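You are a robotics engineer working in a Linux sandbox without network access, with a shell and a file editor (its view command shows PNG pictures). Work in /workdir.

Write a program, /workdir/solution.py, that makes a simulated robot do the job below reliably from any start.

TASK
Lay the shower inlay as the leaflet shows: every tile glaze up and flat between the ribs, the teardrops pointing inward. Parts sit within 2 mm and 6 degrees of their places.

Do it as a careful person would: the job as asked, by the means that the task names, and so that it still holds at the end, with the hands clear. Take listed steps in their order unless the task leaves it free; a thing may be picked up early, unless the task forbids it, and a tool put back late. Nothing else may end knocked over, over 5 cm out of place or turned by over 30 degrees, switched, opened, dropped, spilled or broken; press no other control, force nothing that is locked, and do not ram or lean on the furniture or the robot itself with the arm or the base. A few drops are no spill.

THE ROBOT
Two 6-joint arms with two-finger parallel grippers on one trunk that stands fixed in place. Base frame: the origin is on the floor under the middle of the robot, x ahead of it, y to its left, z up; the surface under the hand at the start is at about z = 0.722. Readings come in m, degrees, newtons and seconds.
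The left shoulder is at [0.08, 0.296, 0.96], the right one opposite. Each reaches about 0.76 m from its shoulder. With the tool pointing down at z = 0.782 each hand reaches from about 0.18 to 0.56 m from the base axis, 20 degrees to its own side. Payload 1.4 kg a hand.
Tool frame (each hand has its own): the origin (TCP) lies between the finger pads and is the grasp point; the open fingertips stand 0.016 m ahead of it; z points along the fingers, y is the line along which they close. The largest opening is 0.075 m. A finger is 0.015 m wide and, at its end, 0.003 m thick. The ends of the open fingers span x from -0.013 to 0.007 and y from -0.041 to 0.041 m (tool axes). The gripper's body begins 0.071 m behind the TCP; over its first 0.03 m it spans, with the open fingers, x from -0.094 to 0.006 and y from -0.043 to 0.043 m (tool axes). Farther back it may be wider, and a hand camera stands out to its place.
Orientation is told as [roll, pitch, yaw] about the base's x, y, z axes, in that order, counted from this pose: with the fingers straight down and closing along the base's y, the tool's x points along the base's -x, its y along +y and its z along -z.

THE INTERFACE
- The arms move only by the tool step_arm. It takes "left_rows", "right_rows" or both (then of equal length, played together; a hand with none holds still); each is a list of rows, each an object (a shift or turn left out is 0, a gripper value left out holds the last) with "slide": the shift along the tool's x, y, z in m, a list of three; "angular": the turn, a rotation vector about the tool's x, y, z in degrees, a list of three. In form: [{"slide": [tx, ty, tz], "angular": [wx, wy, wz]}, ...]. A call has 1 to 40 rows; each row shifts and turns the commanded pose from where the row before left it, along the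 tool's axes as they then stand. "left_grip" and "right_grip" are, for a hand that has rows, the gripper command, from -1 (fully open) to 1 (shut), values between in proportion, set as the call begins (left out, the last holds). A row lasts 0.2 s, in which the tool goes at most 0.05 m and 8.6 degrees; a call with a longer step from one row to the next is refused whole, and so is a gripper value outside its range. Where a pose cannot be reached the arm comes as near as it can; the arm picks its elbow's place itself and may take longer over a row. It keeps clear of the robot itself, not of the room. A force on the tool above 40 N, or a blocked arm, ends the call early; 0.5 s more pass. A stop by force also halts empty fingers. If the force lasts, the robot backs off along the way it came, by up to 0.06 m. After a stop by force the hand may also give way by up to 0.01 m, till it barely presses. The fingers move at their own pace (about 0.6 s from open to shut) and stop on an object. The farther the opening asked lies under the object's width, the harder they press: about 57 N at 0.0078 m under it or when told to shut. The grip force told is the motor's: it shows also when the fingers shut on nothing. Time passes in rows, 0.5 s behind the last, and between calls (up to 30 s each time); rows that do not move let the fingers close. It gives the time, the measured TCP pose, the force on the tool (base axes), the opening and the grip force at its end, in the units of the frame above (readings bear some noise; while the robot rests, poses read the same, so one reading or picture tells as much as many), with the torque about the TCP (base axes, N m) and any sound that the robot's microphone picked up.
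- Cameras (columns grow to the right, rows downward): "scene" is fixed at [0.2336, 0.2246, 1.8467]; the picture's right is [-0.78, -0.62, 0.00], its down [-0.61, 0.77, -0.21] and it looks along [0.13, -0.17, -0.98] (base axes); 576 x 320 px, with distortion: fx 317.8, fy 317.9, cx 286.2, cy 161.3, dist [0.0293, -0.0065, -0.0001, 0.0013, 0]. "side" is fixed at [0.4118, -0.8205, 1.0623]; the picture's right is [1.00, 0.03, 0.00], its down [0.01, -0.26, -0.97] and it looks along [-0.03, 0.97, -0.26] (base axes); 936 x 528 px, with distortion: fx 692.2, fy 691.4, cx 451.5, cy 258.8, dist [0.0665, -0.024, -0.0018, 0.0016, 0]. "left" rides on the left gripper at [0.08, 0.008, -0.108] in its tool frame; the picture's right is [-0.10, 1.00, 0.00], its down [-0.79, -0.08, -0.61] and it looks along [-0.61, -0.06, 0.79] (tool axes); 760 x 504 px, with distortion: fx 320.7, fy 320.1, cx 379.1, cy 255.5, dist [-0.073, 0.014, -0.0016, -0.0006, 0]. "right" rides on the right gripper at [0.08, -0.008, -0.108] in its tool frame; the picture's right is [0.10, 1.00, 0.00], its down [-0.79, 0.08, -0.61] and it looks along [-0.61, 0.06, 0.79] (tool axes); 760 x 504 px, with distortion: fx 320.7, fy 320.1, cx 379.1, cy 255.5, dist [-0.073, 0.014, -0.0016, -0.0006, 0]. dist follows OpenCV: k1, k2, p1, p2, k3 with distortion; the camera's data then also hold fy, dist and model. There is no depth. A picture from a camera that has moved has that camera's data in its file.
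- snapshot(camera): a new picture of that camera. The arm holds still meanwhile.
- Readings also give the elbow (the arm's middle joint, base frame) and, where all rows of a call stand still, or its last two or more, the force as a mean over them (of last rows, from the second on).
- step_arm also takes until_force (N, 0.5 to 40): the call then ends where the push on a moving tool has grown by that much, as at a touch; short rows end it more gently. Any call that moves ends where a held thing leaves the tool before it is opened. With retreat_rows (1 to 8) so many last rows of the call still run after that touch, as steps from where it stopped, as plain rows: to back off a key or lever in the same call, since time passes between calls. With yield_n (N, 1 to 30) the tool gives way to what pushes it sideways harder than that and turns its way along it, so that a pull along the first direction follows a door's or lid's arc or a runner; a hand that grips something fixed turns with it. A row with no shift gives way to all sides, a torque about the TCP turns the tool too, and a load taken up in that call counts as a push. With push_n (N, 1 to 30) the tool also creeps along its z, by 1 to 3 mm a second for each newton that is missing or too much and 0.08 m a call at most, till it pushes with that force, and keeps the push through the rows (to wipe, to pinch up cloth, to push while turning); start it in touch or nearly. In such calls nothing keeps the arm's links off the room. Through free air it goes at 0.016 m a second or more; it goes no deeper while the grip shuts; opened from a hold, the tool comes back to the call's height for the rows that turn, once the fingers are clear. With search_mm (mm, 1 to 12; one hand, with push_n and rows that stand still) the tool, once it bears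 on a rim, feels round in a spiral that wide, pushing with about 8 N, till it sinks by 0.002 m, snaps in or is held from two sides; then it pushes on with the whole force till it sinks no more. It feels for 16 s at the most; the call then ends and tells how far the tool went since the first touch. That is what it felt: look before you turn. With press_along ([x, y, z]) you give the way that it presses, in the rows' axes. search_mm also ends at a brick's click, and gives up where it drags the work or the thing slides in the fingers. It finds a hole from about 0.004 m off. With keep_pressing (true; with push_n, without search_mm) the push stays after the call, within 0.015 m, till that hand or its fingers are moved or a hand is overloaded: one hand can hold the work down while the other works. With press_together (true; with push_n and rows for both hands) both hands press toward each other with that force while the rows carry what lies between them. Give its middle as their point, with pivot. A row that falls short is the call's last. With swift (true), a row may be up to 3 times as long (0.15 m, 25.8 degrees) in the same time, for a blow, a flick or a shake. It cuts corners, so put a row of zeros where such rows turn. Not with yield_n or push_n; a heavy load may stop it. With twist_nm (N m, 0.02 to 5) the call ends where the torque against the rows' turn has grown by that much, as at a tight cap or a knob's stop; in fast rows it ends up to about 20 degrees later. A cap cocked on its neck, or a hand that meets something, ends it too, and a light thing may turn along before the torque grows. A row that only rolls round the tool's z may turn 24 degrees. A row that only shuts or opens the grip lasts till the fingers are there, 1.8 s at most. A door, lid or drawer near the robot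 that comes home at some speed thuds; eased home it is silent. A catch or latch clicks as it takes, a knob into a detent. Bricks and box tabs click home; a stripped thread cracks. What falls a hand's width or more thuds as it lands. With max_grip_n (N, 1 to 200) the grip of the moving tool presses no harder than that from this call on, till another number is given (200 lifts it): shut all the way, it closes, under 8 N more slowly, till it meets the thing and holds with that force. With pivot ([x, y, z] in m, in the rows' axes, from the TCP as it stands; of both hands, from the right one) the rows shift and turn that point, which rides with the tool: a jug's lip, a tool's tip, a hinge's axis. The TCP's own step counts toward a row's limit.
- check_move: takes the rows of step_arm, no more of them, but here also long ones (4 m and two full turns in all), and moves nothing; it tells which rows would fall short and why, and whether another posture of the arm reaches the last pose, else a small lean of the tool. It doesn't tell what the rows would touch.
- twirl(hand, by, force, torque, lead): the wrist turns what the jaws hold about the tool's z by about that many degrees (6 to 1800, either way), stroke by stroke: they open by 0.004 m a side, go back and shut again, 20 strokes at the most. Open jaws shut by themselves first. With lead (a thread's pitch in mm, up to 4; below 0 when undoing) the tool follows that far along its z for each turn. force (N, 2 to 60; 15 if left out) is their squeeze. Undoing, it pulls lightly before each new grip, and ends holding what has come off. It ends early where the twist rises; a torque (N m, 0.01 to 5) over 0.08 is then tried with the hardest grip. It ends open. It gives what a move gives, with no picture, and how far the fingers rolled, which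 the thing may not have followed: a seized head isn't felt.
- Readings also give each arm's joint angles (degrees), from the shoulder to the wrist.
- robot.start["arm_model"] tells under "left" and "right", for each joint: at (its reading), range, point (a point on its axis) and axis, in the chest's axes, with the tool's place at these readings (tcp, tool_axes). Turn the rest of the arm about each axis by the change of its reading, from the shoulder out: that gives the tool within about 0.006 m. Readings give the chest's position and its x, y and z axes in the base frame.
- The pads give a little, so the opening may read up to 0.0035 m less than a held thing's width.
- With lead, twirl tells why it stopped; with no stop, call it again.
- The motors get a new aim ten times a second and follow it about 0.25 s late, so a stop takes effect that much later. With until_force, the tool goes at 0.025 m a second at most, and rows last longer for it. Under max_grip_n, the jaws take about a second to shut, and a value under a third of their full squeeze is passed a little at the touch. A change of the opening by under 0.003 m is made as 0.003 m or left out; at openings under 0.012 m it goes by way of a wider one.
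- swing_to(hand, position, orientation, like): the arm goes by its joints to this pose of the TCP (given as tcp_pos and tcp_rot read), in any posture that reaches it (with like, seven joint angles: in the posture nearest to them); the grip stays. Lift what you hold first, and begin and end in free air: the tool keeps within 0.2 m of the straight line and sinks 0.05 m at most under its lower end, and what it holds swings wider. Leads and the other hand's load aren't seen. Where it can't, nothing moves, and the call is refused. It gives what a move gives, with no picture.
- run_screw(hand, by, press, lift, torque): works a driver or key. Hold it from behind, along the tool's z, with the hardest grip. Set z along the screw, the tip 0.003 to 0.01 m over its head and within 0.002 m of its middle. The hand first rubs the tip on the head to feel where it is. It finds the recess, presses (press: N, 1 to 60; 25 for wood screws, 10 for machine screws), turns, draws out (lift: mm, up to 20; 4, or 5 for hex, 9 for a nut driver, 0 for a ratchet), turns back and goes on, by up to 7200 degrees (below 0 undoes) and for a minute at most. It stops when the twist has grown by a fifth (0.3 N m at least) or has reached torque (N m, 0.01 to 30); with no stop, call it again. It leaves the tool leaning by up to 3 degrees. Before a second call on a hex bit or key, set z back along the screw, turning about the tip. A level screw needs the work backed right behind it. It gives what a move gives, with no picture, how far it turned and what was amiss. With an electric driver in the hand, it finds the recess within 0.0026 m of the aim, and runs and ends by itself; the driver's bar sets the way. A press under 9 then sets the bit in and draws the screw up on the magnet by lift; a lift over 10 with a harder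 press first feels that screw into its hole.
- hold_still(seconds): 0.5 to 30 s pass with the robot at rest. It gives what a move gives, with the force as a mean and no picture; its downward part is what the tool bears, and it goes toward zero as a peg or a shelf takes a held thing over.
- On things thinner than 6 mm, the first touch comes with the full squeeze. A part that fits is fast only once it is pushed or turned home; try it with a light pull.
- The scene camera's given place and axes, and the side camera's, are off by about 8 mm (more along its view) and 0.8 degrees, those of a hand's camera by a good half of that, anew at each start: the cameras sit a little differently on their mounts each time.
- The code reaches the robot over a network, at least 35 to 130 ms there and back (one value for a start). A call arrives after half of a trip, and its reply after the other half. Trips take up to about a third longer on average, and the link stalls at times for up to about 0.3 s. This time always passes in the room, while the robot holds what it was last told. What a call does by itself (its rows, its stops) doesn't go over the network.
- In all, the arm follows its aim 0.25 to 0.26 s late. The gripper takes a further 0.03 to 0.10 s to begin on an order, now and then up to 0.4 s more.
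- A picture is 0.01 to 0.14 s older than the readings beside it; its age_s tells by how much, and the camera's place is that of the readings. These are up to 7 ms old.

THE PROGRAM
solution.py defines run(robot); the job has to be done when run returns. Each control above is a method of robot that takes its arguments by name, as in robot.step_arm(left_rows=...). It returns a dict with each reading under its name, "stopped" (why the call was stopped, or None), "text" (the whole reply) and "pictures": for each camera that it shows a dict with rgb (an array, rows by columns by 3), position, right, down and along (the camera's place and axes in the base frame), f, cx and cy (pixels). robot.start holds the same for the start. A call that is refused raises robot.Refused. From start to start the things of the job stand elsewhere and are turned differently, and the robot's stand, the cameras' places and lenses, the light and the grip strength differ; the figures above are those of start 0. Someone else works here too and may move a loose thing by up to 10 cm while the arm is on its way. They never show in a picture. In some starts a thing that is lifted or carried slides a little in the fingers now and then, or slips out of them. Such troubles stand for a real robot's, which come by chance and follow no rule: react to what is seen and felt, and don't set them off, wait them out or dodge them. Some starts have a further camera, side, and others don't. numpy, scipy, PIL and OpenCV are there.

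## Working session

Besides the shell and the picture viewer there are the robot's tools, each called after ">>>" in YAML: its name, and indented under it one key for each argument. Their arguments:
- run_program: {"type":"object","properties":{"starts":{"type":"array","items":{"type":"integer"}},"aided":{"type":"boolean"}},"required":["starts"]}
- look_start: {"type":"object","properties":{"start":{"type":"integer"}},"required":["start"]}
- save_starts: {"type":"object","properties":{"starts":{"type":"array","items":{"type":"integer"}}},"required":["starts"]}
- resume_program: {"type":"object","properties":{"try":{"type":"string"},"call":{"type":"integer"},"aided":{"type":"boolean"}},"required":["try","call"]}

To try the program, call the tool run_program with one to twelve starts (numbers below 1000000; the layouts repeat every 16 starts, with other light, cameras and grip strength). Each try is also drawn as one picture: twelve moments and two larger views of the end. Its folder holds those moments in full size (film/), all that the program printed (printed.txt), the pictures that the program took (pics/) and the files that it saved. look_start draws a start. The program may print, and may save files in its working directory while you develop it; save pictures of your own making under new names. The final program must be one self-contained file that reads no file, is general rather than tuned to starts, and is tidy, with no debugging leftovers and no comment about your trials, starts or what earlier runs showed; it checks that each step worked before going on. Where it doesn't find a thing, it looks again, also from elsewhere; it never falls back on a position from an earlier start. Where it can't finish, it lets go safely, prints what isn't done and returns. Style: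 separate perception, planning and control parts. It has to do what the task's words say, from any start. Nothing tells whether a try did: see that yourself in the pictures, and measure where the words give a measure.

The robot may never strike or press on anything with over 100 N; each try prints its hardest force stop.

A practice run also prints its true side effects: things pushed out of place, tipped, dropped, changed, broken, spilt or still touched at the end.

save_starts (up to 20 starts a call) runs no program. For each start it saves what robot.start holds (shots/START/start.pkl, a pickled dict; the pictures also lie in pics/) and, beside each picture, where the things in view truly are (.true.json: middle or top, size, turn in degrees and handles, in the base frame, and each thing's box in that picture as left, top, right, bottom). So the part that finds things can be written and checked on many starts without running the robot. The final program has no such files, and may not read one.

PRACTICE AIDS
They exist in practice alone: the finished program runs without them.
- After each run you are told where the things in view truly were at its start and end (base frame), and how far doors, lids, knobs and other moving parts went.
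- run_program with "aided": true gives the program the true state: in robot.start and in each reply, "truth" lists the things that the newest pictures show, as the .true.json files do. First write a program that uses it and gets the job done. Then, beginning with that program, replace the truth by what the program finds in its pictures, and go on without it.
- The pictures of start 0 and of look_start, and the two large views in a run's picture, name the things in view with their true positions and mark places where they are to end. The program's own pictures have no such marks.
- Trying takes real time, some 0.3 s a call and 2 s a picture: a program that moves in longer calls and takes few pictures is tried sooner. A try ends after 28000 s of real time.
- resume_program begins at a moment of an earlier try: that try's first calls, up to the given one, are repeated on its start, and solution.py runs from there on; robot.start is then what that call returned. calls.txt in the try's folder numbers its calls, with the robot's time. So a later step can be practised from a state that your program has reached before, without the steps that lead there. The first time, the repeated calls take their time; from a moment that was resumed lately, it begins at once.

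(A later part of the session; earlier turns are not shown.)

>>> run_program:
  starts: [208,209,210,211,212,213,214,215]

```text
start 208: the program ran to its end; ended at 852 s after 485 calls; force stops 0; side effects: none; picture: runs/045_start208/film.png
truly, at the start (base frame, m): teardrop tile middle [0.288, -0.143, 0.727], turned 15.0 degrees; white octagon tile middle [0.486, -0.044, 0.727], turned -91.0 degrees; white octagon tile middle [0.385, 0.423, 0.727], turned -92.0 degrees; teardrop tile middle [0.299, 0.321, 0.727], turned 90.0 degrees; white octagon tile middle [0.295, -0.026, 0.727], turned -79.0 degrees; red octagon tile middle [0.565, -0.144, 0.727], turned -90.0 degrees; red octagon tile middle [0.261, 0.401, 0.727], turned -104.0 degrees; white octagon tile middle [0.408, -0.059, 0.727], turned -89.0 degrees; teardrop tile middle [0.612, 0.214, 0.727], turned -149.0 degrees; white octagon tile middle [0.498, 0.342, 0.727], turned -88.0 degrees; white octagon tile middle [0.461, 0.421, 0.727], turned -79.0 degrees; teardrop tile middle [0.411, -0.144, 0.727], turned -172.0 degrees; black dot tile middle [0.349, -0.244, 0.727], turned -110.0 degrees; yellow dot tile middle [0.373, 0.536, 0.727], turned -71.0 degrees; black dot tile middle [0.279, -0.239, 0.727], turned -84.0 degrees; black dot tile middle [0.366, 0.481, 0.727], turned -65.0 degrees
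truly, at the end (base frame, m): teardrop tile middle [0.342, 0.054, 0.739], turned 45.0 degrees; white octagon tile middle [0.4, 0.055, 0.739], turned -90.0 degrees; white octagon tile middle [0.343, 0.168, 0.739], turned -90.0 degrees; teardrop tile middle [0.342, 0.226, 0.739], turned -45.0 degrees; white octagon tile middle [0.456, 0.111, 0.739], turned -90.0 degrees; red octagon tile middle [0.4, 0.111, 0.739], turned -89.0 degrees; red octagon tile middle [0.399, 0.168, 0.739], turned -90.0 degrees; white octagon tile middle [0.342, 0.111, 0.739], turned -90.0 degrees; teardrop tile middle [0.456, 0.225, 0.739], turned -135.0 degrees; white octagon tile middle [0.4, 0.226, 0.739], turned -90.0 degrees; white octagon tile middle [0.456, 0.168, 0.739], turned -90.0 degrees; teardrop tile middle [0.457, 0.054, 0.739], turned 135.0 degrees; black dot tile middle [0.371, 0.083, 0.739], turned -135.0 degrees; yellow dot tile middle [0.428, 0.14, 0.739], turned -45.0 degrees; black dot tile middle [0.371, 0.197, 0.739], turned -46.0 degrees; black dot tile middle [0.428, 0.197, 0.739], turned -45.0 degrees
The inlay is laid.

start 209: the program ran to its end; ended at 1001 s after 602 calls; force stops 0; side effects: none; picture: runs/045_start209/film.png
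truly, at the start (base frame, m): teardrop tile middle [0.414, -0.259, 0.727], turned 109.0 degrees; white octagon tile middle [0.609, -0.152, 0.727], turned -60.0 degrees; white octagon tile middle [0.501, 0.331, 0.727], turned -73.0 degrees; teardrop tile middle [0.405, 0.226, 0.727], turned -140.0 degrees; white octagon tile middle [0.402, -0.158, 0.727], turned -93.0 degrees; red octagon tile middle [0.597, -0.256, 0.727], turned -101.0 degrees; red octagon tile middle [0.39, 0.34, 0.727], turned -101.0 degrees; white octagon tile middle [0.508, -0.146, 0.727], turned -93.0 degrees; teardrop tile middle [0.586, 0.239, 0.727], turned -176.0 degrees; white octagon tile middle [0.505, 0.253, 0.727], turned -93.0 degrees; white octagon tile middle [0.587, 0.323, 0.727], turned -110.0 degrees; teardrop tile middle [0.496, -0.229, 0.727], turned -95.0 degrees; black dot tile middle [0.488, -0.35, 0.727], turned -67.0 degrees; yellow dot tile middle [0.524, 0.421, 0.727], turned -96.0 degrees; black dot tile middle [0.366, -0.339, 0.727], turned 157.0 degrees; black dot tile middle [0.568, 0.395, 0.727], turned -124.0 degrees
truly, at the end (base frame, m): teardrop tile middle [0.556, -0.045, 0.739], turned 135.0 degrees; white octagon tile middle [0.556, 0.011, 0.739], turned -45.0 degrees; white octagon tile middle [0.442, 0.069, 0.739], turned -90.0 degrees; teardrop tile middle [0.443, 0.126, 0.739], turned -45.0 degrees; white octagon tile middle [0.5, -0.045, 0.739], turned -90.0 degrees; red octagon tile middle [0.5, 0.011, 0.739], turned -90.0 degrees; red octagon tile middle [0.5, 0.069, 0.739], turned -135.0 degrees; white octagon tile middle [0.443, 0.011, 0.739], turned -90.0 degrees; teardrop tile middle [0.557, 0.126, 0.739], turned -134.0 degrees; white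 octagon tile middle [0.5, 0.125, 0.739], turned -90.0 degrees; white octagon tile middle [0.557, 0.068, 0.739], turned -90.0 degrees; teardrop tile middle [0.443, -0.046, 0.739], turned 45.0 degrees; black dot tile middle [0.472, -0.017, 0.739], turned -43.0 degrees; yellow dot tile middle [0.471, 0.04, 0.739], turned -135.0 degrees; black dot tile middle [0.471, 0.097, 0.739], turned 135.0 degrees; black dot tile middle [0.528, 0.098, 0.739], turned -135.0 degrees
The inlay is laid.

start 210: the program ran to its end; ended at 1008 s after 613 calls; force stops 0; side effects: none; picture: runs/045_start210/film.png
truly, at the start (base frame, m): teardrop tile middle [0.315, -0.192, 0.727], turned -179.0 degrees; white octagon tile middle [0.536, -0.096, 0.727], turned 18.0 degrees; white octagon tile middle [0.398, 0.371, 0.727], turned -89.0 degrees; teardrop tile middle [0.265, 0.261, 0.727], turned 100.0 degrees; white octagon tile middle [0.272, -0.108, 0.727], turned -88.0 degrees; red octagon tile middle [0.545, -0.206, 0.727], turned -84.0 degrees; red octagon tile middle [0.285, 0.348, 0.727], turned -177.0 degrees; white octagon tile middle [0.424, -0.105, 0.727], turned -99.0 degrees; teardrop tile middle [0.472, 0.255, 0.727], turned 1.0 degrees; white octagon tile middle [0.384, 0.284, 0.727], turned -100.0 degrees; white octagon tile middle [0.529, 0.39, 0.727], turned -92.0 degrees; teardrop tile middle [0.449, -0.206, 0.727], turned -89.0 degrees; black dot tile middle [0.374, -0.23, 0.727], turned -109.0 degrees; yellow dot tile middle [0.47, 0.383, 0.727], turned -17.0 degrees; black dot tile middle [0.384, -0.287, 0.727], turned -120.0 degrees; black dot tile middle [0.459, 0.479, 0.727], turned -64.0 degrees
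truly, at the end (base frame, m): teardrop tile middle [0.343, 0.005, 0.739], turned 45.0 degrees; white octagon tile middle [0.343, 0.119, 0.739], turned 46.0 degrees; white octagon tile middle [0.4, 0.176, 0.739], turned -90.0 degrees; teardrop tile middle [0.457, 0.176, 0.739], turned -135.0 degrees; white octagon tile middle [0.343, 0.062, 0.739], turned -90.0 degrees; red octagon tile middle [0.4, 0.062, 0.739], turned -45.0 degrees; red octagon tile middle [0.4, 0.118, 0.739], turned -180.0 degrees; white octagon tile middle [0.4, 0.004, 0.739], turned -91.0 degrees; teardrop tile middle [0.343, 0.175, 0.739], turned -45.0 degrees; white octagon tile middle [0.457, 0.119, 0.739], turned -89.0 degrees; white octagon tile middle [0.457, 0.062, 0.739], turned -90.0 degrees; teardrop tile middle [0.457, 0.005, 0.739], turned 135.0 degrees; black dot tile middle [0.428, 0.033, 0.739], turned -44.0 degrees; yellow dot tile middle [0.429, 0.09, 0.739], turned -45.0 degrees; black dot tile middle [0.372, 0.034, 0.739], turned -136.0 degrees; black dot tile middle [0.428, 0.147, 0.739], turned -46.0 degrees
The inlay is laid.

start 211: the program ran to its end; ended at 899 s after 579 calls; force stops 0; side effects: none; picture: runs/045_start211/film.png
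truly, at the start (base frame, m): teardrop tile middle [0.26, -0.304, 0.727], turned -47.0 degrees; white octagon tile middle [0.521, -0.102, 0.727], turned -60.0 degrees; white octagon tile middle [0.332, 0.296, 0.727], turned -79.0 degrees; teardrop tile middle [0.237, 0.179, 0.727], turned 112.0 degrees; white octagon tile middle [0.23, -0.215, 0.727], turned -94.0 degrees; red octagon tile middle [0.507, -0.312, 0.727], turned -129.0 degrees; red octagon tile middle [0.232, 0.27, 0.727], turned -109.0 degrees; white octagon tile middle [0.448, -0.223, 0.727], turned -66.0 degrees; teardrop tile middle [0.546, 0.132, 0.727], turned 152.0 degrees; white octagon tile middle [0.404, 0.165, 0.727], turned -77.0 degrees; white octagon tile middle [0.424, 0.262, 0.727], turned -102.0 degrees; teardrop tile middle [0.318, -0.206, 0.727], turned -103.0 degrees; black dot tile middle [0.42, -0.337, 0.727], turned -51.0 degrees; yellow dot tile middle [0.385, 0.367, 0.727], turned -54.0 degrees; black dot tile middle [0.209, -0.397, 0.727], turned -64.0 degrees; black dot tile middle [0.302, 0.383, 0.727], turned -99.0 degrees
truly, at the end (base frame, m): teardrop tile middle [0.293, 0.076, 0.739], turned -45.0 degrees; white octagon tile middle [0.407, 0.019, 0.739], turned -44.0 degrees; white octagon tile middle [0.293, -0.039, 0.739], turned -90.0 degrees; teardrop tile middle [0.293, -0.095, 0.739], turned 45.0 degrees; white octagon tile middle [0.35, -0.095, 0.739], turned -90.0 degrees; red octagon tile middle [0.35, -0.039, 0.739], turned -135.0 degrees; red octagon tile middle [0.349, 0.019, 0.739], turned -135.0 degrees; white octagon tile middle [0.407, -0.039, 0.739], turned -45.0 degrees; teardrop tile middle [0.407, 0.075, 0.739], turned -136.0 degrees;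 white octagon tile middle [0.293, 0.018, 0.739], turned -89.0 degrees; white octagon tile middle [0.35, 0.075, 0.739], turned -90.0 degrees; teardrop tile middle [0.407, -0.095, 0.739], turned 135.0 degrees; black dot tile middle [0.378, 0.047, 0.739], turned -45.0 degrees; yellow dot tile middle [0.378, -0.01, 0.739], turned -44.0 degrees; black dot tile middle [0.321, -0.067, 0.739], turned -45.0 degrees; black dot tile middle [0.322, 0.047, 0.739], turned -135.0 degrees
The inlay is laid.

start 212: the program ran to its end; ended at 882 s after 566 calls; force stops 0; side effects: none; picture: runs/045_start212/film.png
truly, at the start (base frame, m): teardrop tile middle [0.281, -0.165, 0.727], turned -178.0 degrees; white octagon tile middle [0.477, -0.042, 0.727], turned -103.0 degrees; white octagon tile middle [0.409, 0.445, 0.727], turned -89.0 degrees; teardrop tile middle [0.298, 0.318, 0.727], turned 57.0 degrees; white octagon tile middle [0.265, -0.086, 0.727], turned -100.0 degrees; red octagon tile middle [0.502, -0.148, 0.727], turned -88.0 degrees; red octagon tile middle [0.32, 0.428, 0.727], turned 150.0 degrees; white octagon tile middle [0.365, -0.033, 0.727], turned -83.0 degrees; teardrop tile middle [0.495, 0.317, 0.727], turned -161.0 degrees; white octagon tile middle [0.383, 0.34, 0.727], turned -80.0 degrees; white octagon tile middle [0.531, 0.418, 0.727], turned -96.0 degrees; teardrop tile middle [0.377, -0.149, 0.727], turned 19.0 degrees; black dot tile middle [0.374, -0.261, 0.727], turned -76.0 degrees; yellow dot tile middle [0.473, 0.451, 0.727], turned -108.0 degrees; black dot tile middle [0.423, -0.26, 0.727], turned -108.0 degrees; black dot tile middle [0.483, 0.507, 0.727], turned 22.0 degrees
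truly, at the end (base frame, m): teardrop tile middle [0.457, 0.054, 0.739], turned 135.0 degrees; white octagon tile middle [0.4, 0.054, 0.739], turned -90.0 degrees; white octagon tile middle [0.457, 0.168, 0.739], turned -91.0 degrees; teardrop tile middle [0.343, 0.226, 0.739], turned -45.0 degrees; white octagon tile middle [0.343, 0.112, 0.739], turned -89.0 degrees; red octagon tile middle [0.4, 0.111, 0.739], turned -90.0 degrees; red octagon tile middle [0.399, 0.168, 0.739], turned 135.0 degrees; white octagon tile middle [0.457, 0.111, 0.739], turned -91.0 degrees; teardrop tile middle [0.457, 0.225, 0.739], turned -135.0 degrees; white octagon tile middle [0.343, 0.168, 0.739], turned -89.0 degrees; white octagon tile middle [0.4, 0.225, 0.739], turned -89.0 degrees; teardrop tile middle [0.342, 0.054, 0.739], turned 44.0 degrees; black dot tile middle [0.371, 0.083, 0.739], turned -46.0 degrees; yellow dot tile middle [0.428, 0.139, 0.739], turned -133.0 degrees; black dot tile middle [0.371, 0.197, 0.739], turned -135.0 degrees; black dot tile middle [0.428, 0.197, 0.739], turned 45.0 degrees
The inlay is laid.

start 213: the program ran to its end; ended at 962 s after 645 calls; force stops 0; side effects: none; picture: runs/045_start213/film.png
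truly, at the start (base frame, m): teardrop tile middle [0.331, -0.307, 0.727], turned -155.0 degrees; white octagon tile middle [0.559, -0.183, 0.727], turned -100.0 degrees; white octagon tile middle [0.434, 0.263, 0.727], turned -83.0 degrees; teardrop tile middle [0.343, 0.17, 0.727], turned 107.0 degrees; white octagon tile middle [0.317, -0.178, 0.727], turned -87.0 degrees; red octagon tile middle [0.552, -0.31, 0.727], turned -111.0 degrees; red octagon tile middle [0.331, 0.272, 0.727], turned -78.0 degrees; white octagon tile middle [0.474, -0.187, 0.727], turned -68.0 degrees; teardrop tile middle [0.532, 0.183, 0.727], turned 169.0 degrees; white octagon tile middle [0.425, 0.185, 0.727], turned -101.0 degrees; white octagon tile middle [0.552, 0.268, 0.727], turned -95.0 degrees; teardrop tile middle [0.438, -0.275, 0.727], turned -76.0 degrees; black dot tile middle [0.44, -0.347, 0.727], turned -62.0 degrees; yellow dot tile middle [0.443, 0.374, 0.727], turned 150.0 degrees; black dot tile middle [0.411, -0.394, 0.727], turned -99.0 degrees; black dot tile middle [0.495, 0.37, 0.727], turned -27.0 degrees
truly, at the end (base frame, m): teardrop tile middle [0.507, -0.096, 0.739], turned 134.0 degrees; white octagon tile middle [0.45, -0.095, 0.739], turned -90.0 degrees; white octagon tile middle [0.393, 0.018, 0.739], turned -89.0 degrees; teardrop tile middle [0.393, -0.095, 0.739], turned 45.0 degrees; white octagon tile middle [0.393, -0.039, 0.739], turned -91.0 degrees; red octagon tile middle [0.45, -0.038, 0.739], turned -90.0 degrees; red octagon tile middle [0.449, 0.019, 0.739], turned -90.0 degrees; white octagon tile middle [0.507, -0.039, 0.739], turned -44.0 degrees; teardrop tile middle [0.506, 0.075, 0.739], turned -135.0 degrees; white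 octagon tile middle [0.507, 0.018, 0.739], turned -135.0 degrees; white octagon tile middle [0.449, 0.076, 0.739], turned -89.0 degrees; teardrop tile middle [0.392, 0.076, 0.739], turned -46.0 degrees; black dot tile middle [0.422, 0.047, 0.739], turned -44.0 degrees; yellow dot tile middle [0.421, -0.01, 0.739], turned 135.0 degrees; black dot tile middle [0.421, -0.067, 0.739], turned -135.0 degrees; black dot tile middle [0.478, 0.047, 0.739], turned -45.0 degrees
The inlay is laid.

start 214: the program ran to its end; ended at 1133 s after 693 calls; force stops 0; side effects: none; picture: runs/045_start214/film.png
truly, at the start (base frame, m): teardrop tile middle [0.413, -0.135, 0.727], turned 167.0 degrees; white octagon tile middle [0.621, -0.064, 0.727], turned -86.0 degrees; white octagon tile middle [0.501, 0.435, 0.727], turned -98.0 degrees; teardrop tile middle [0.397, 0.332, 0.727], turned -53.0 degrees; white octagon tile middle [0.395, -0.043, 0.727], turned -100.0 degrees; red octagon tile middle [0.569, -0.155, 0.727], turned -100.0 degrees; red octagon tile middle [0.396, 0.417, 0.727], turned -79.0 degrees; white octagon tile middle [0.518, -0.062, 0.727], turned -106.0 degrees; teardrop tile middle [0.581, 0.345, 0.727], turned -172.0 degrees; white octagon tile middle [0.498, 0.307, 0.727], turned -94.0 degrees; white octagon tile middle [0.669, 0.38, 0.727], turned -80.0 degrees; teardrop tile middle [0.491, -0.165, 0.727], turned -96.0 degrees; black dot tile middle [0.512, -0.226, 0.727], turned -79.0 degrees; yellow dot tile middle [0.416, 0.481, 0.727], turned -89.0 degrees; black dot tile middle [0.371, -0.232, 0.727], turned -120.0 degrees; black dot tile middle [0.585, 0.531, 0.727], turned -81.0 degrees
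truly, at the end (base frame, m): teardrop tile middle [0.557, 0.054, 0.739], turned 135.0 degrees; white octagon tile middle [0.443, 0.168, 0.739], turned -90.0 degrees; white octagon tile middle [0.557, 0.169, 0.739], turned -89.0 degrees; teardrop tile middle [0.443, 0.225, 0.739], turned -44.0 degrees; white octagon tile middle [0.5, 0.055, 0.739], turned -90.0 degrees; red octagon tile middle [0.5, 0.112, 0.739], turned -90.0 degrees; red octagon tile middle [0.501, 0.168, 0.739], turned -90.0 degrees; white octagon tile middle [0.443, 0.111, 0.739], turned -89.0 degrees; teardrop tile middle [0.557, 0.226, 0.739], turned -137.0 degrees; white octagon tile middle [0.5, 0.225, 0.739], turned -90.0 degrees; white octagon tile middle [0.557, 0.112, 0.739], turned -90.0 degrees; teardrop tile middle [0.443, 0.054, 0.739], turned 45.0 degrees; black dot tile middle [0.472, 0.084, 0.739], turned -45.0 degrees; yellow dot tile middle [0.472, 0.14, 0.739], turned -45.0 degrees; black dot tile middle [0.472, 0.197, 0.739], turned -45.0 degrees; black dot tile middle [0.529, 0.197, 0.739], turned -45.0 degrees
The inlay is laid.

start 215: the program ran to its end; ended at 1015 s after 595 calls; force stops 0; side effects: none; picture: runs/045_start215/film.png
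truly, at the start (base frame, m): teardrop tile middle [0.35, -0.211, 0.727], turned -162.0 degrees; white octagon tile middle [0.538, -0.085, 0.727], turned 134.0 degrees; white octagon tile middle [0.449, 0.388, 0.727], turned 45.0 degrees; teardrop tile middle [0.341, 0.274, 0.727], turned 105.0 degrees; white octagon tile middle [0.35, -0.092, 0.727], turned -66.0 degrees; red octagon tile middle [0.636, -0.138, 0.727], turned -126.0 degrees; red octagon tile middle [0.324, 0.392, 0.727], turned -78.0 degrees; white octagon tile middle [0.443, -0.081, 0.727], turned -79.0 degrees; teardrop tile middle [0.535, 0.267, 0.727], turned -116.0 degrees; white octagon tile middle [0.441, 0.282, 0.727], turned -82.0 degrees; white octagon tile middle [0.56, 0.392, 0.727], turned 30.0 degrees; teardrop tile middle [0.458, -0.199, 0.727], turned -93.0 degrees; black dot tile middle [0.551, -0.302, 0.727], turned -83.0 degrees; yellow dot tile middle [0.522, 0.496, 0.727], turned -57.0 degrees; black dot tile middle [0.399, -0.289, 0.727], turned -102.0 degrees; black dot tile middle [0.455, 0.487, 0.727], turned -115.0 degrees
truly, at the end (base frame, m): teardrop tile middle [0.507, 0.005, 0.739], turned 135.0 degrees; white octagon tile middle [0.45, 0.005, 0.739], turned 135.0 degrees; white octagon tile middle [0.392, 0.118, 0.739], turned 45.0 degrees; teardrop tile middle [0.392, 0.176, 0.739], turned -45.0 degrees; white octagon tile middle [0.506, 0.062, 0.739], turned -45.0 degrees; red octagon tile middle [0.45, 0.062, 0.739], turned -90.0 degrees; red octagon tile middle [0.449, 0.118, 0.739], turned -90.0 degrees; white octagon tile middle [0.393, 0.062, 0.739], turned -90.0 degrees; teardrop tile middle [0.506, 0.175, 0.739], turned -135.0 degrees; white octagon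 tile middle [0.45, 0.175, 0.739], turned -90.0 degrees; white octagon tile middle [0.506, 0.118, 0.739], turned 45.0 degrees; teardrop tile middle [0.392, 0.004, 0.739], turned 44.0 degrees; black dot tile middle [0.42, 0.033, 0.739], turned -45.0 degrees; yellow dot tile middle [0.421, 0.09, 0.739], turned -45.0 degrees; black dot tile middle [0.421, 0.147, 0.739], turned -135.0 degrees; black dot tile middle [0.478, 0.147, 0.739], turned -136.0 degrees
The inlay is laid.
```

>>> run_program:
  starts: [216,217,218,219,220,221,222,223]

```text
start 216: the program ran to its end; ended at 1005 s after 585 calls; force stops 0; side effects: none; picture: runs/046_start216/film.png
truly, at the start (base frame, m): teardrop tile middle [0.412, -0.213, 0.727], turned 6.0 degrees; white octagon tile middle [0.613, -0.099, 0.727], turned -92.0 degrees; white octagon tile middle [0.496, 0.368, 0.727], turned -78.0 degrees; teardrop tile middle [0.367, 0.28, 0.727], turned 102.0 degrees; white octagon tile middle [0.369, -0.09, 0.727], turned -81.0 degrees; red octagon tile middle [0.58, -0.184, 0.727], turned -80.0 degrees; red octagon tile middle [0.359, 0.386, 0.727], turned -100.0 degrees; white octagon tile middle [0.475, -0.076, 0.727], turned -86.0 degrees; teardrop tile middle [0.578, 0.268, 0.727], turned -152.0 degrees; white octagon tile middle [0.472, 0.281, 0.727], turned -98.0 degrees; white octagon tile middle [0.582, 0.377, 0.727], turned -121.0 degrees; teardrop tile middle [0.5, -0.194, 0.727], turned -96.0 degrees; black dot tile middle [0.531, -0.27, 0.727], turned 170.0 degrees; yellow dot tile middle [0.54, 0.497, 0.727], turned -104.0 degrees; black dot tile middle [0.35, -0.19, 0.727], turned -56.0 degrees; black dot tile middle [0.452, 0.459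, 0.727], turned -131.0 degrees
truly, at the end (base frame, m): teardrop tile middle [0.557, 0.005, 0.739], turned 137.0 degrees; white octagon tile middle [0.443, 0.061, 0.739], turned -89.0 degrees; white octagon tile middle [0.442, 0.118, 0.739], turned -90.0 degrees; teardrop tile middle [0.443, 0.176, 0.739], turned -46.0 degrees; white octagon tile middle [0.499, 0.005, 0.739], turned -90.0 degrees; red octagon tile middle [0.5, 0.061, 0.739], turned -90.0 degrees; red octagon tile middle [0.5, 0.118, 0.739], turned -90.0 degrees; white octagon tile middle [0.557, 0.118, 0.739], turned -89.0 degrees; teardrop tile middle [0.556, 0.176, 0.739], turned -135.0 degrees; white octagon tile middle [0.557, 0.062, 0.739], turned -135.0 degrees; white octagon tile middle [0.5, 0.175, 0.739], turned -136.0 degrees; teardrop tile middle [0.443, 0.004, 0.739], turned 45.0 degrees; black dot tile middle [0.471, 0.033, 0.739], turned 135.0 degrees; yellow dot tile middle [0.529, 0.09, 0.739], turned -136.0 degrees; black dot tile middle [0.529, 0.147, 0.739], turned -45.0 degrees; black dot tile middle [0.472, 0.147, 0.739], turned -135.0 degrees
The inlay is laid.

start 217: the program ran to its end; ended at 932 s after 599 calls; force stops 0; side effects: none; picture: runs/046_start217/film.png
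truly, at the start (base frame, m): teardrop tile middle [0.227, -0.229, 0.727], turned -180.0 degrees; white octagon tile middle [0.529, -0.036, 0.727], turned -62.0 degrees; white octagon tile middle [0.339, 0.34, 0.727], turned -82.0 degrees; teardrop tile middle [0.215, 0.222, 0.727], turned 98.0 degrees; white octagon tile middle [0.243, -0.141, 0.727], turned -98.0 degrees; red octagon tile middle [0.457, -0.144, 0.727], turned -102.0 degrees; red octagon tile middle [0.242, 0.324, 0.727], turned -107.0 degrees; white octagon tile middle [0.348, -0.146, 0.727], turned -98.0 degrees; teardrop tile middle [0.448, 0.242, 0.727], turned -175.0 degrees; white octagon tile middle [0.325, 0.226, 0.727], turned -160.0 degrees; white octagon tile middle [0.442, 0.34, 0.727], turned -103.0 degrees; teardrop tile middle [0.474, -0.243, 0.727], turned -92.0 degrees; black dot tile middle [0.362, -0.274, 0.727], turned -50.0 degrees; yellow dot tile middle [0.381, 0.41, 0.727], turned -96.0 degrees; black dot tile middle [0.234, -0.337, 0.727], turned -77.0 degrees; black dot tile middle [0.418, 0.445, 0.727], turned -89.0 degrees
truly, at the end (base frame, m): teardrop tile middle [0.407, -0.045, 0.739], turned 135.0 degrees; white octagon tile middle [0.407, 0.07, 0.739], turned -44.0 degrees; white octagon tile middle [0.35, 0.126, 0.739], turned -90.0 degrees; teardrop tile middle [0.293, -0.045, 0.739], turned 45.0 degrees; white octagon tile middle [0.293, 0.012, 0.739], turned -89.0 degrees; red octagon tile middle [0.351, 0.012, 0.739], turned -90.0 degrees; red octagon tile middle [0.35, 0.07, 0.739], turned -90.0 degrees; white octagon tile middle [0.408, 0.012, 0.739], turned -135.0 degrees; teardrop tile middle [0.407, 0.126, 0.739], turned -136.0 degrees; white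 octagon tile middle [0.293, 0.069, 0.739], turned -180.0 degrees; white octagon tile middle [0.351, -0.045, 0.739], turned -90.0 degrees; teardrop tile middle [0.293, 0.126, 0.739], turned -45.0 degrees; black dot tile middle [0.322, -0.016, 0.739], turned -44.0 degrees; yellow dot tile middle [0.378, 0.041, 0.739], turned -135.0 degrees; black dot tile middle [0.321, 0.098, 0.739], turned -135.0 degrees; black dot tile middle [0.378, 0.097, 0.739], turned -45.0 degrees
The inlay is laid.

start 218: the program ran to its end; ended at 946 s after 578 calls; force stops 0; side effects: none; picture: runs/046_start218/film.png
truly, at the start (base frame, m): teardrop tile middle [0.279, -0.264, 0.727], turned 177.0 degrees; white octagon tile middle [0.495, -0.123, 0.727], turned -85.0 degrees; white octagon tile middle [0.393, 0.333, 0.727], turned 114.0 degrees; teardrop tile middle [0.293, 0.241, 0.727], turned 119.0 degrees; white octagon tile middle [0.33, -0.135, 0.727], turned -106.0 degrees; red octagon tile middle [0.504, -0.227, 0.727], turned -105.0 degrees; red octagon tile middle [0.3, 0.325, 0.727], turned -101.0 degrees; white octagon tile middle [0.41, -0.179, 0.727], turned 96.0 degrees; teardrop tile middle [0.527, 0.229, 0.727], turned -169.0 degrees; white octagon tile middle [0.43, 0.248, 0.727], turned -98.0 degrees; white octagon tile middle [0.517, 0.332, 0.727], turned -92.0 degrees; teardrop tile middle [0.368, -0.263, 0.727], turned 160.0 degrees; black dot tile middle [0.377, -0.341, 0.727], turned -84.0 degrees; yellow dot tile middle [0.399, 0.44, 0.727], turned -79.0 degrees; black dot tile middle [0.276, -0.206, 0.727], turned -129.0 degrees; black dot tile middle [0.53, 0.394, 0.727], turned -118.0 degrees
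truly, at the end (base frame, m): teardrop tile middle [0.457, -0.045, 0.739], turned 136.0 degrees; white octagon tile middle [0.457, 0.012, 0.739], turned -45.0 degrees; white octagon tile middle [0.342, 0.069, 0.739], turned 135.0 degrees; teardrop tile middle [0.457, 0.125, 0.739], turned -135.0 degrees; white octagon tile middle [0.4, -0.046, 0.739], turned -90.0 degrees; red octagon tile middle [0.4, 0.011, 0.739], turned -90.0 degrees; red octagon tile middle [0.4, 0.068, 0.739], turned -90.0 degrees; white octagon tile middle [0.343, 0.012, 0.739], turned 90.0 degrees; teardrop tile middle [0.343, 0.125, 0.739], turned -45.0 degrees; white octagon tile middle [0.4, 0.126, 0.739], turned -91.0 degrees; white octagon tile middle [0.457, 0.068, 0.739], turned -135.0 degrees; teardrop tile middle [0.343, -0.045, 0.739], turned 44.0 degrees; black dot tile middle [0.372, -0.017, 0.739], turned -45.0 degrees; yellow dot tile middle [0.428, 0.04, 0.739], turned -45.0 degrees; black dot tile middle [0.371, 0.097, 0.739], turned -135.0 degrees; black dot tile middle [0.429, 0.097, 0.739], turned -134.0 degrees
The inlay is laid.

start 219: the program ran to its end; ended at 1027 s after 657 calls; force stops 0; side effects: none; picture: runs/046_start219/film.png
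truly, at the start (base frame, m): teardrop tile middle [0.377, -0.33, 0.727], turned 156.0 degrees; white octagon tile middle [0.586, -0.246, 0.727], turned -134.0 degrees; white octagon tile middle [0.51, 0.223, 0.727], turned -85.0 degrees; teardrop tile middle [0.359, 0.12, 0.727], turned 87.0 degrees; white octagon tile middle [0.416, -0.228, 0.727], turned 162.0 degrees; red octagon tile middle [0.582, -0.33, 0.727], turned -90.0 degrees; red octagon tile middle [0.41, 0.219, 0.727], turned -97.0 degrees; white octagon tile middle [0.499, -0.231, 0.727], turned -74.0 degrees; teardrop tile middle [0.583, 0.136, 0.727], turned 167.0 degrees; white octagon tile middle [0.438, 0.115, 0.727], turned -99.0 degrees; white octagon tile middle [0.672, 0.125, 0.727], turned -126.0 degrees; teardrop tile middle [0.507, -0.356, 0.727], turned -82.0 degrees; black dot tile middle [0.447, -0.329, 0.727], turned -81.0 degrees; yellow dot tile middle [0.573, 0.206, 0.727], turned 128.0 degrees; black dot tile middle [0.375, -0.392, 0.727], turned -88.0 degrees; black dot tile middle [0.605, 0.298, 0.727], turned 106.0 degrees
truly, at the end (base frame, m): teardrop tile middle [0.557, -0.146, 0.739], turned 135.0 degrees; white octagon tile middle [0.5, -0.146, 0.739], turned -136.0 degrees; white octagon tile middle [0.443, -0.031, 0.739], turned -91.0 degrees; teardrop tile middle [0.443, -0.145, 0.739], turned 45.0 degrees; white octagon tile middle [0.558, -0.088, 0.739], turned -180.0 degrees; red octagon tile middle [0.501, -0.089, 0.739], turned -90.0 degrees; red octagon tile middle [0.501, -0.031, 0.739], turned -89.0 degrees; white octagon tile middle [0.443, -0.088, 0.739], turned -90.0 degrees; teardrop tile middle [0.557, 0.026, 0.739], turned -136.0 degrees; white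 octagon tile middle [0.501, 0.026, 0.739], turned -135.0 degrees; white octagon tile middle [0.557, -0.032, 0.739], turned -135.0 degrees; teardrop tile middle [0.443, 0.026, 0.739], turned -46.0 degrees; black dot tile middle [0.528, -0.002, 0.739], turned -46.0 degrees; yellow dot tile middle [0.529, -0.06, 0.739], turned 137.0 degrees; black dot tile middle [0.472, -0.117, 0.739], turned -45.0 degrees; black dot tile middle [0.472, -0.003, 0.739], turned -134.0 degrees
The inlay is laid.

start 220: the program ran to its end; ended at 880 s after 559 calls; force stops 0; side effects: none; picture: runs/046_start220/film.png
truly, at the start (base frame, m): teardrop tile middle [0.266, -0.347, 0.727], turned -174.0 degrees; white octagon tile middle [0.475, -0.248, 0.727], turned -80.0 degrees; white octagon tile middle [0.348, 0.244, 0.727], turned -83.0 degrees; teardrop tile middle [0.24, 0.123, 0.727], turned 55.0 degrees; white octagon tile middle [0.281, -0.233, 0.727], turned -83.0 degrees; red octagon tile middle [0.459, -0.33, 0.727], turned -88.0 degrees; red octagon tile middle [0.212, 0.239, 0.727], turned -96.0 degrees; white octagon tile middle [0.369, -0.23, 0.727], turned 17.0 degrees; teardrop tile middle [0.423, 0.126, 0.727], turned -166.0 degrees; white octagon tile middle [0.337, 0.159, 0.727], turned -88.0 degrees; white octagon tile middle [0.439, 0.205, 0.727], turned -98.0 degrees; teardrop tile middle [0.369, -0.35, 0.727], turned 142.0 degrees; black dot tile middle [0.31, -0.428, 0.727], turned -74.0 degrees; yellow dot tile middle [0.468, 0.333, 0.727], turned -114.0 degrees; black dot tile middle [0.2, -0.281, 0.727], turned -136.0 degrees; black dot tile middle [0.358, 0.313, 0.727], turned 36.0 degrees
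truly, at the end (base frame, m): teardrop tile middle [0.407, 0.025, 0.739], turned -135.0 degrees; white octagon tile middle [0.407, -0.088, 0.739], turned -90.0 degrees; white octagon tile middle [0.292, -0.032, 0.739], turned -90.0 degrees; teardrop tile middle [0.293, -0.146, 0.739], turned 45.0 degrees; white octagon tile middle [0.293, -0.088, 0.739], turned -90.0 degrees; red octagon tile middle [0.35, -0.089, 0.739], turned -90.0 degrees; red octagon tile middle [0.35, -0.032, 0.739], turned -180.0 degrees; white octagon tile middle [0.35, -0.145, 0.739], turned -1.0 degrees; teardrop tile middle [0.293, 0.026, 0.739], turned -45.0 degrees; white octagon tile middle [0.407, -0.031, 0.739], turned -90.0 degrees; white octagon tile middle [0.35, 0.025, 0.739], turned -90.0 degrees; teardrop tile middle [0.407, -0.145, 0.739], turned 135.0 degrees; black dot tile middle [0.321, -0.117, 0.739], turned -45.0 degrees; yellow dot tile middle [0.379, -0.06, 0.739], turned -135.0 degrees; black dot tile middle [0.321, -0.003, 0.739], turned -135.0 degrees; black dot tile middle [0.379, -0.003, 0.739], turned 45.0 degrees
The inlay is laid.

start 221: the program ran to its end; ended at 1406 s after 870 calls; force stops 0; side effects: none; picture: runs/046_start221/film.png
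truly, at the start (base frame, m): teardrop tile middle [0.403, -0.315, 0.727], turned -166.0 degrees; white octagon tile middle [0.604, -0.211, 0.727], turned -85.0 degrees; white octagon tile middle [0.492, 0.261, 0.727], turned -92.0 degrees; teardrop tile middle [0.38, 0.166, 0.727], turned -79.0 degrees; white octagon tile middle [0.364, -0.175, 0.727], turned -87.0 degrees; red octagon tile middle [0.59, -0.326, 0.727], turned -88.0 degrees; red octagon tile middle [0.366, 0.292, 0.727], turned -172.0 degrees; white octagon tile middle [0.513, -0.218, 0.727], turned -71.0 degrees; teardrop tile middle [0.597, 0.156, 0.727], turned 171.0 degrees; white octagon tile middle [0.513, 0.16, 0.727], turned -85.0 degrees; white octagon tile middle [0.583, 0.265, 0.727], turned -132.0 degrees; teardrop tile middle [0.506, -0.305, 0.727], turned -151.0 degrees; black dot tile middle [0.47, -0.38, 0.727], turned -96.0 degrees; yellow dot tile middle [0.427, 0.299, 0.727], turned -64.0 degrees; black dot tile middle [0.365, -0.409, 0.727], turned -175.0 degrees; black dot tile middle [0.48, 0.364, 0.727], turned -133.0 degrees
truly, at the end (base frame, m): teardrop tile middle [0.443, -0.095, 0.739], turned 45.0 degrees; white octagon tile middle [0.557, -0.039, 0.739], turned 179.0 degrees; white octagon tile middle [0.5, 0.075, 0.739], turned -134.0 degrees; teardrop tile middle [0.443, 0.075, 0.739], turned -45.0 degrees; white octagon tile middle [0.443, -0.038, 0.739], turned -90.0 degrees; red octagon tile middle [0.5, -0.039, 0.739], turned -90.0 degrees; red octagon tile middle [0.5, 0.019, 0.739], turned 135.0 degrees; white octagon tile middle [0.5, -0.095, 0.739], turned -90.0 degrees; teardrop tile middle [0.558, 0.075, 0.739], turned -135.0 degrees; white octagon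 tile middle [0.444, 0.018, 0.739], turned -135.0 degrees; white octagon tile middle [0.557, 0.018, 0.739], turned -44.0 degrees; teardrop tile middle [0.557, -0.095, 0.739], turned 136.0 degrees; black dot tile middle [0.529, -0.067, 0.739], turned -45.0 degrees; yellow dot tile middle [0.472, -0.01, 0.739], turned -135.0 degrees; black dot tile middle [0.471, -0.067, 0.739], turned -137.0 degrees; black dot tile middle [0.529, 0.047, 0.739], turned -134.0 degrees
The inlay is laid.

start 222: the program ran to its end; ended at 1001 s after 588 calls; force stops 0; side effects: none; picture: runs/046_start222/film.png
truly, at the start (base frame, m): teardrop tile middle [0.373, -0.23, 0.727], turned 175.0 degrees; white octagon tile middle [0.593, -0.136, 0.727], turned -73.0 degrees; white octagon tile middle [0.491, 0.322, 0.727], turned -90.0 degrees; teardrop tile middle [0.385, 0.208, 0.727], turned 161.0 degrees; white octagon tile middle [0.357, -0.141, 0.727], turned -95.0 degrees; red octagon tile middle [0.61, -0.223, 0.727], turned 94.0 degrees; red octagon tile middle [0.37, 0.336, 0.727], turned -107.0 degrees; white octagon tile middle [0.458, -0.127, 0.727], turned -19.0 degrees; teardrop tile middle [0.59, 0.215, 0.727], turned 168.0 degrees; white octagon tile middle [0.473, 0.237, 0.727], turned -114.0 degrees; white octagon tile middle [0.564, 0.317, 0.727], turned -86.0 degrees; teardrop tile middle [0.507, -0.258, 0.727], turned -121.0 degrees; black dot tile middle [0.437, -0.272, 0.727], turned -121.0 degrees; yellow dot tile middle [0.486, 0.459, 0.727], turned 130.0 degrees; black dot tile middle [0.485, -0.348, 0.727], turned -121.0 degrees; black dot tile middle [0.579, 0.438, 0.727], turned -113.0 degrees
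truly, at the end (base frame, m): teardrop tile middle [0.557, -0.045, 0.739], turned 135.0 degrees; white octagon tile middle [0.558, 0.011, 0.739], turned -90.0 degrees; white octagon tile middle [0.443, 0.069, 0.739], turned -90.0 degrees; teardrop tile middle [0.443, 0.125, 0.739], turned -45.0 degrees; white octagon tile middle [0.443, 0.012, 0.739], turned -90.0 degrees; red octagon tile middle [0.5, 0.011, 0.739], turned 90.0 degrees; red octagon tile middle [0.5, 0.069, 0.739], turned -135.0 degrees; white octagon tile middle [0.5, -0.045, 0.739], turned 0.0 degrees; teardrop tile middle [0.557, 0.126, 0.739], turned -135.0 degrees; white octagon tile middle [0.557, 0.069, 0.739], turned 180.0 degrees; white octagon tile middle [0.5, 0.126, 0.739], turned -90.0 degrees; teardrop tile middle [0.443, -0.046, 0.739], turned 45.0 degrees; black dot tile middle [0.472, 0.097, 0.739], turned -133.0 degrees; yellow dot tile middle [0.472, 0.04, 0.739], turned 135.0 degrees; black dot tile middle [0.471, -0.017, 0.739], turned -135.0 degrees; black dot tile middle [0.528, 0.097, 0.739], turned -135.0 degrees
The inlay is laid.

start 223: the program ran to its end; ended at 1390 s after 760 calls; force stops 0; side effects: none; picture: runs/046_start223/film.png
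truly, at the start (base frame, m): teardrop tile middle [0.413, -0.258, 0.727], turned 180.0 degrees; white octagon tile middle [0.578, -0.155, 0.727], turned -91.0 degrees; white octagon tile middle [0.479, 0.32, 0.727], turned -174.0 degrees; teardrop tile middle [0.399, 0.208, 0.727], turned 98.0 degrees; white octagon tile middle [0.388, -0.151, 0.727], turned 17.0 degrees; red octagon tile middle [0.64, -0.246, 0.727], turned -169.0 degrees; red octagon tile middle [0.403, 0.301, 0.727], turned -92.0 degrees; white octagon tile middle [0.475, -0.138, 0.727], turned -72.0 degrees; teardrop tile middle [0.696, 0.11, 0.727], turned -144.0 degrees; white octagon tile middle [0.583, 0.217, 0.727], turned -122.0 degrees; white octagon tile middle [0.589, 0.323, 0.727], turned -97.0 degrees; teardrop tile middle [0.498, -0.246, 0.727], turned -103.0 degrees; black dot tile middle [0.521, -0.342, 0.727], turned -87.0 degrees; yellow dot tile middle [0.381, 0.364, 0.727], turned 104.0 degrees; black dot tile middle [0.395, -0.37, 0.727], turned -83.0 degrees; black dot tile middle [0.545, 0.407, 0.727], turned -23.0 degrees
truly, at the end (base frame, m): teardrop tile middle [0.558, -0.046, 0.739], turned 135.0 degrees; white octagon tile middle [0.557, 0.012, 0.739], turned -90.0 degrees; white octagon tile middle [0.443, 0.068, 0.739], turned 180.0 degrees; teardrop tile middle [0.443, 0.126, 0.739], turned -45.0 degrees; white octagon tile middle [0.443, 0.012, 0.739], turned 0.0 degrees; red octagon tile middle [0.5, 0.012, 0.739], turned -135.0 degrees; red octagon tile middle [0.5, 0.069, 0.739], turned -135.0 degrees; white octagon tile middle [0.5, -0.046, 0.739], turned -45.0 degrees; teardrop tile middle [0.557, 0.126, 0.739], turned -134.0 degrees; white octagon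 tile middle [0.5, 0.125, 0.739], turned -135.0 degrees; white octagon tile middle [0.557, 0.069, 0.739], turned -91.0 degrees; teardrop tile middle [0.443, -0.046, 0.739], turned 45.0 degrees; black dot tile middle [0.528, -0.017, 0.739], turned -45.0 degrees; yellow dot tile middle [0.529, 0.04, 0.739], turned 135.0 degrees; black dot tile middle [0.471, -0.017, 0.739], turned -46.0 degrees; black dot tile middle [0.472, 0.096, 0.739], turned -45.0 degrees
The inlay is laid.
```

```bash
cd /workdir && cat fin3.py; python fin3.py 5 $(ls runs | grep ^045) && cp tmp/v.png tmp/v045.png; python fin3.py 5 $(ls runs | grep ^046) && cp tmp/v.png tmp/v046.png; md5sum solution.py final_045.py
```

```text
"""rectified last hand pictures of final runs (no log needed)"""
import sys,glob,json,re,cv2,numpy as np
T={}
for f in sorted(glob.glob('runs/0[23]*_start*/log.txt')):
    m=re.search(r'^TRAY (\S+) (\S+)',open(f).read(),re.M)
    if m: T.setdefault(int(re.search(r'start(\d+)',f)[1])%16,[]).append((float(m[1]),float(m[2])))
T={k:np.median(v,0) for k,v in T.items()}
back=int(sys.argv[1]);ims=[]
for run in sys.argv[2:]:
    fs=sorted(glob.glob(f'runs/{run}/pics/*_left.json')+glob.glob(f'runs/{run}/pics/*_right.json'),key=lambda f:int(f.split('/')[-1].split('_')[0]))
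    x,y=T[int(run.split('start')[1])%16];best=None
    u,w=np.meshgrid(np.arange(140,-140,-.62),np.arange(150,-150,-.62),indexing='ij')
    for k,f in enumerate(fs[::-1][:back]):
        c=json.load(open(f));im=cv2.imread(f[:-4]+'png')
        p=np.stack([x+u/1e3,y+w/1e3,0*u+.745],-1)-c['position']
        q=p@np.array([c['right'],c['down'],c['along']]).T
        K=np.array([[c['f'],0,c['cx']],[0,c['fy'],c['cy']],[0,0,1]])
        px=cv2.projectPoints(q.reshape(-1,3),np.zeros(3),np.zeros(3),K,np.array(c['dist']))[0].reshape(*u.shape,2).astype(np.float32)
        o=cv2.remap(im,px[...,0],px[...,1],cv2.INTER_CUBIC)
        m=(o[40:-40,40:-40].max(-1)>70).mean()-.012*k
        if best is None or m>best[0]: best=m,o,k
    _,o,k=best;cv2.putText(o,f'{run[4:]} -{k}',(4,14),0,.5,(255,0,255),2);ims.append(o)
while len(ims)%4: ims.append(ims[0]*0)
cv2.imwrite('tmp/v.png',np.vstack([np.hstack(ims[i:i+4]) for i in range(0,len(ims),4)]))
c497347c720f0ddb61ab83e323061406  solution.py
c497347c720f0ddb61ab83e323061406  final_045.py
```

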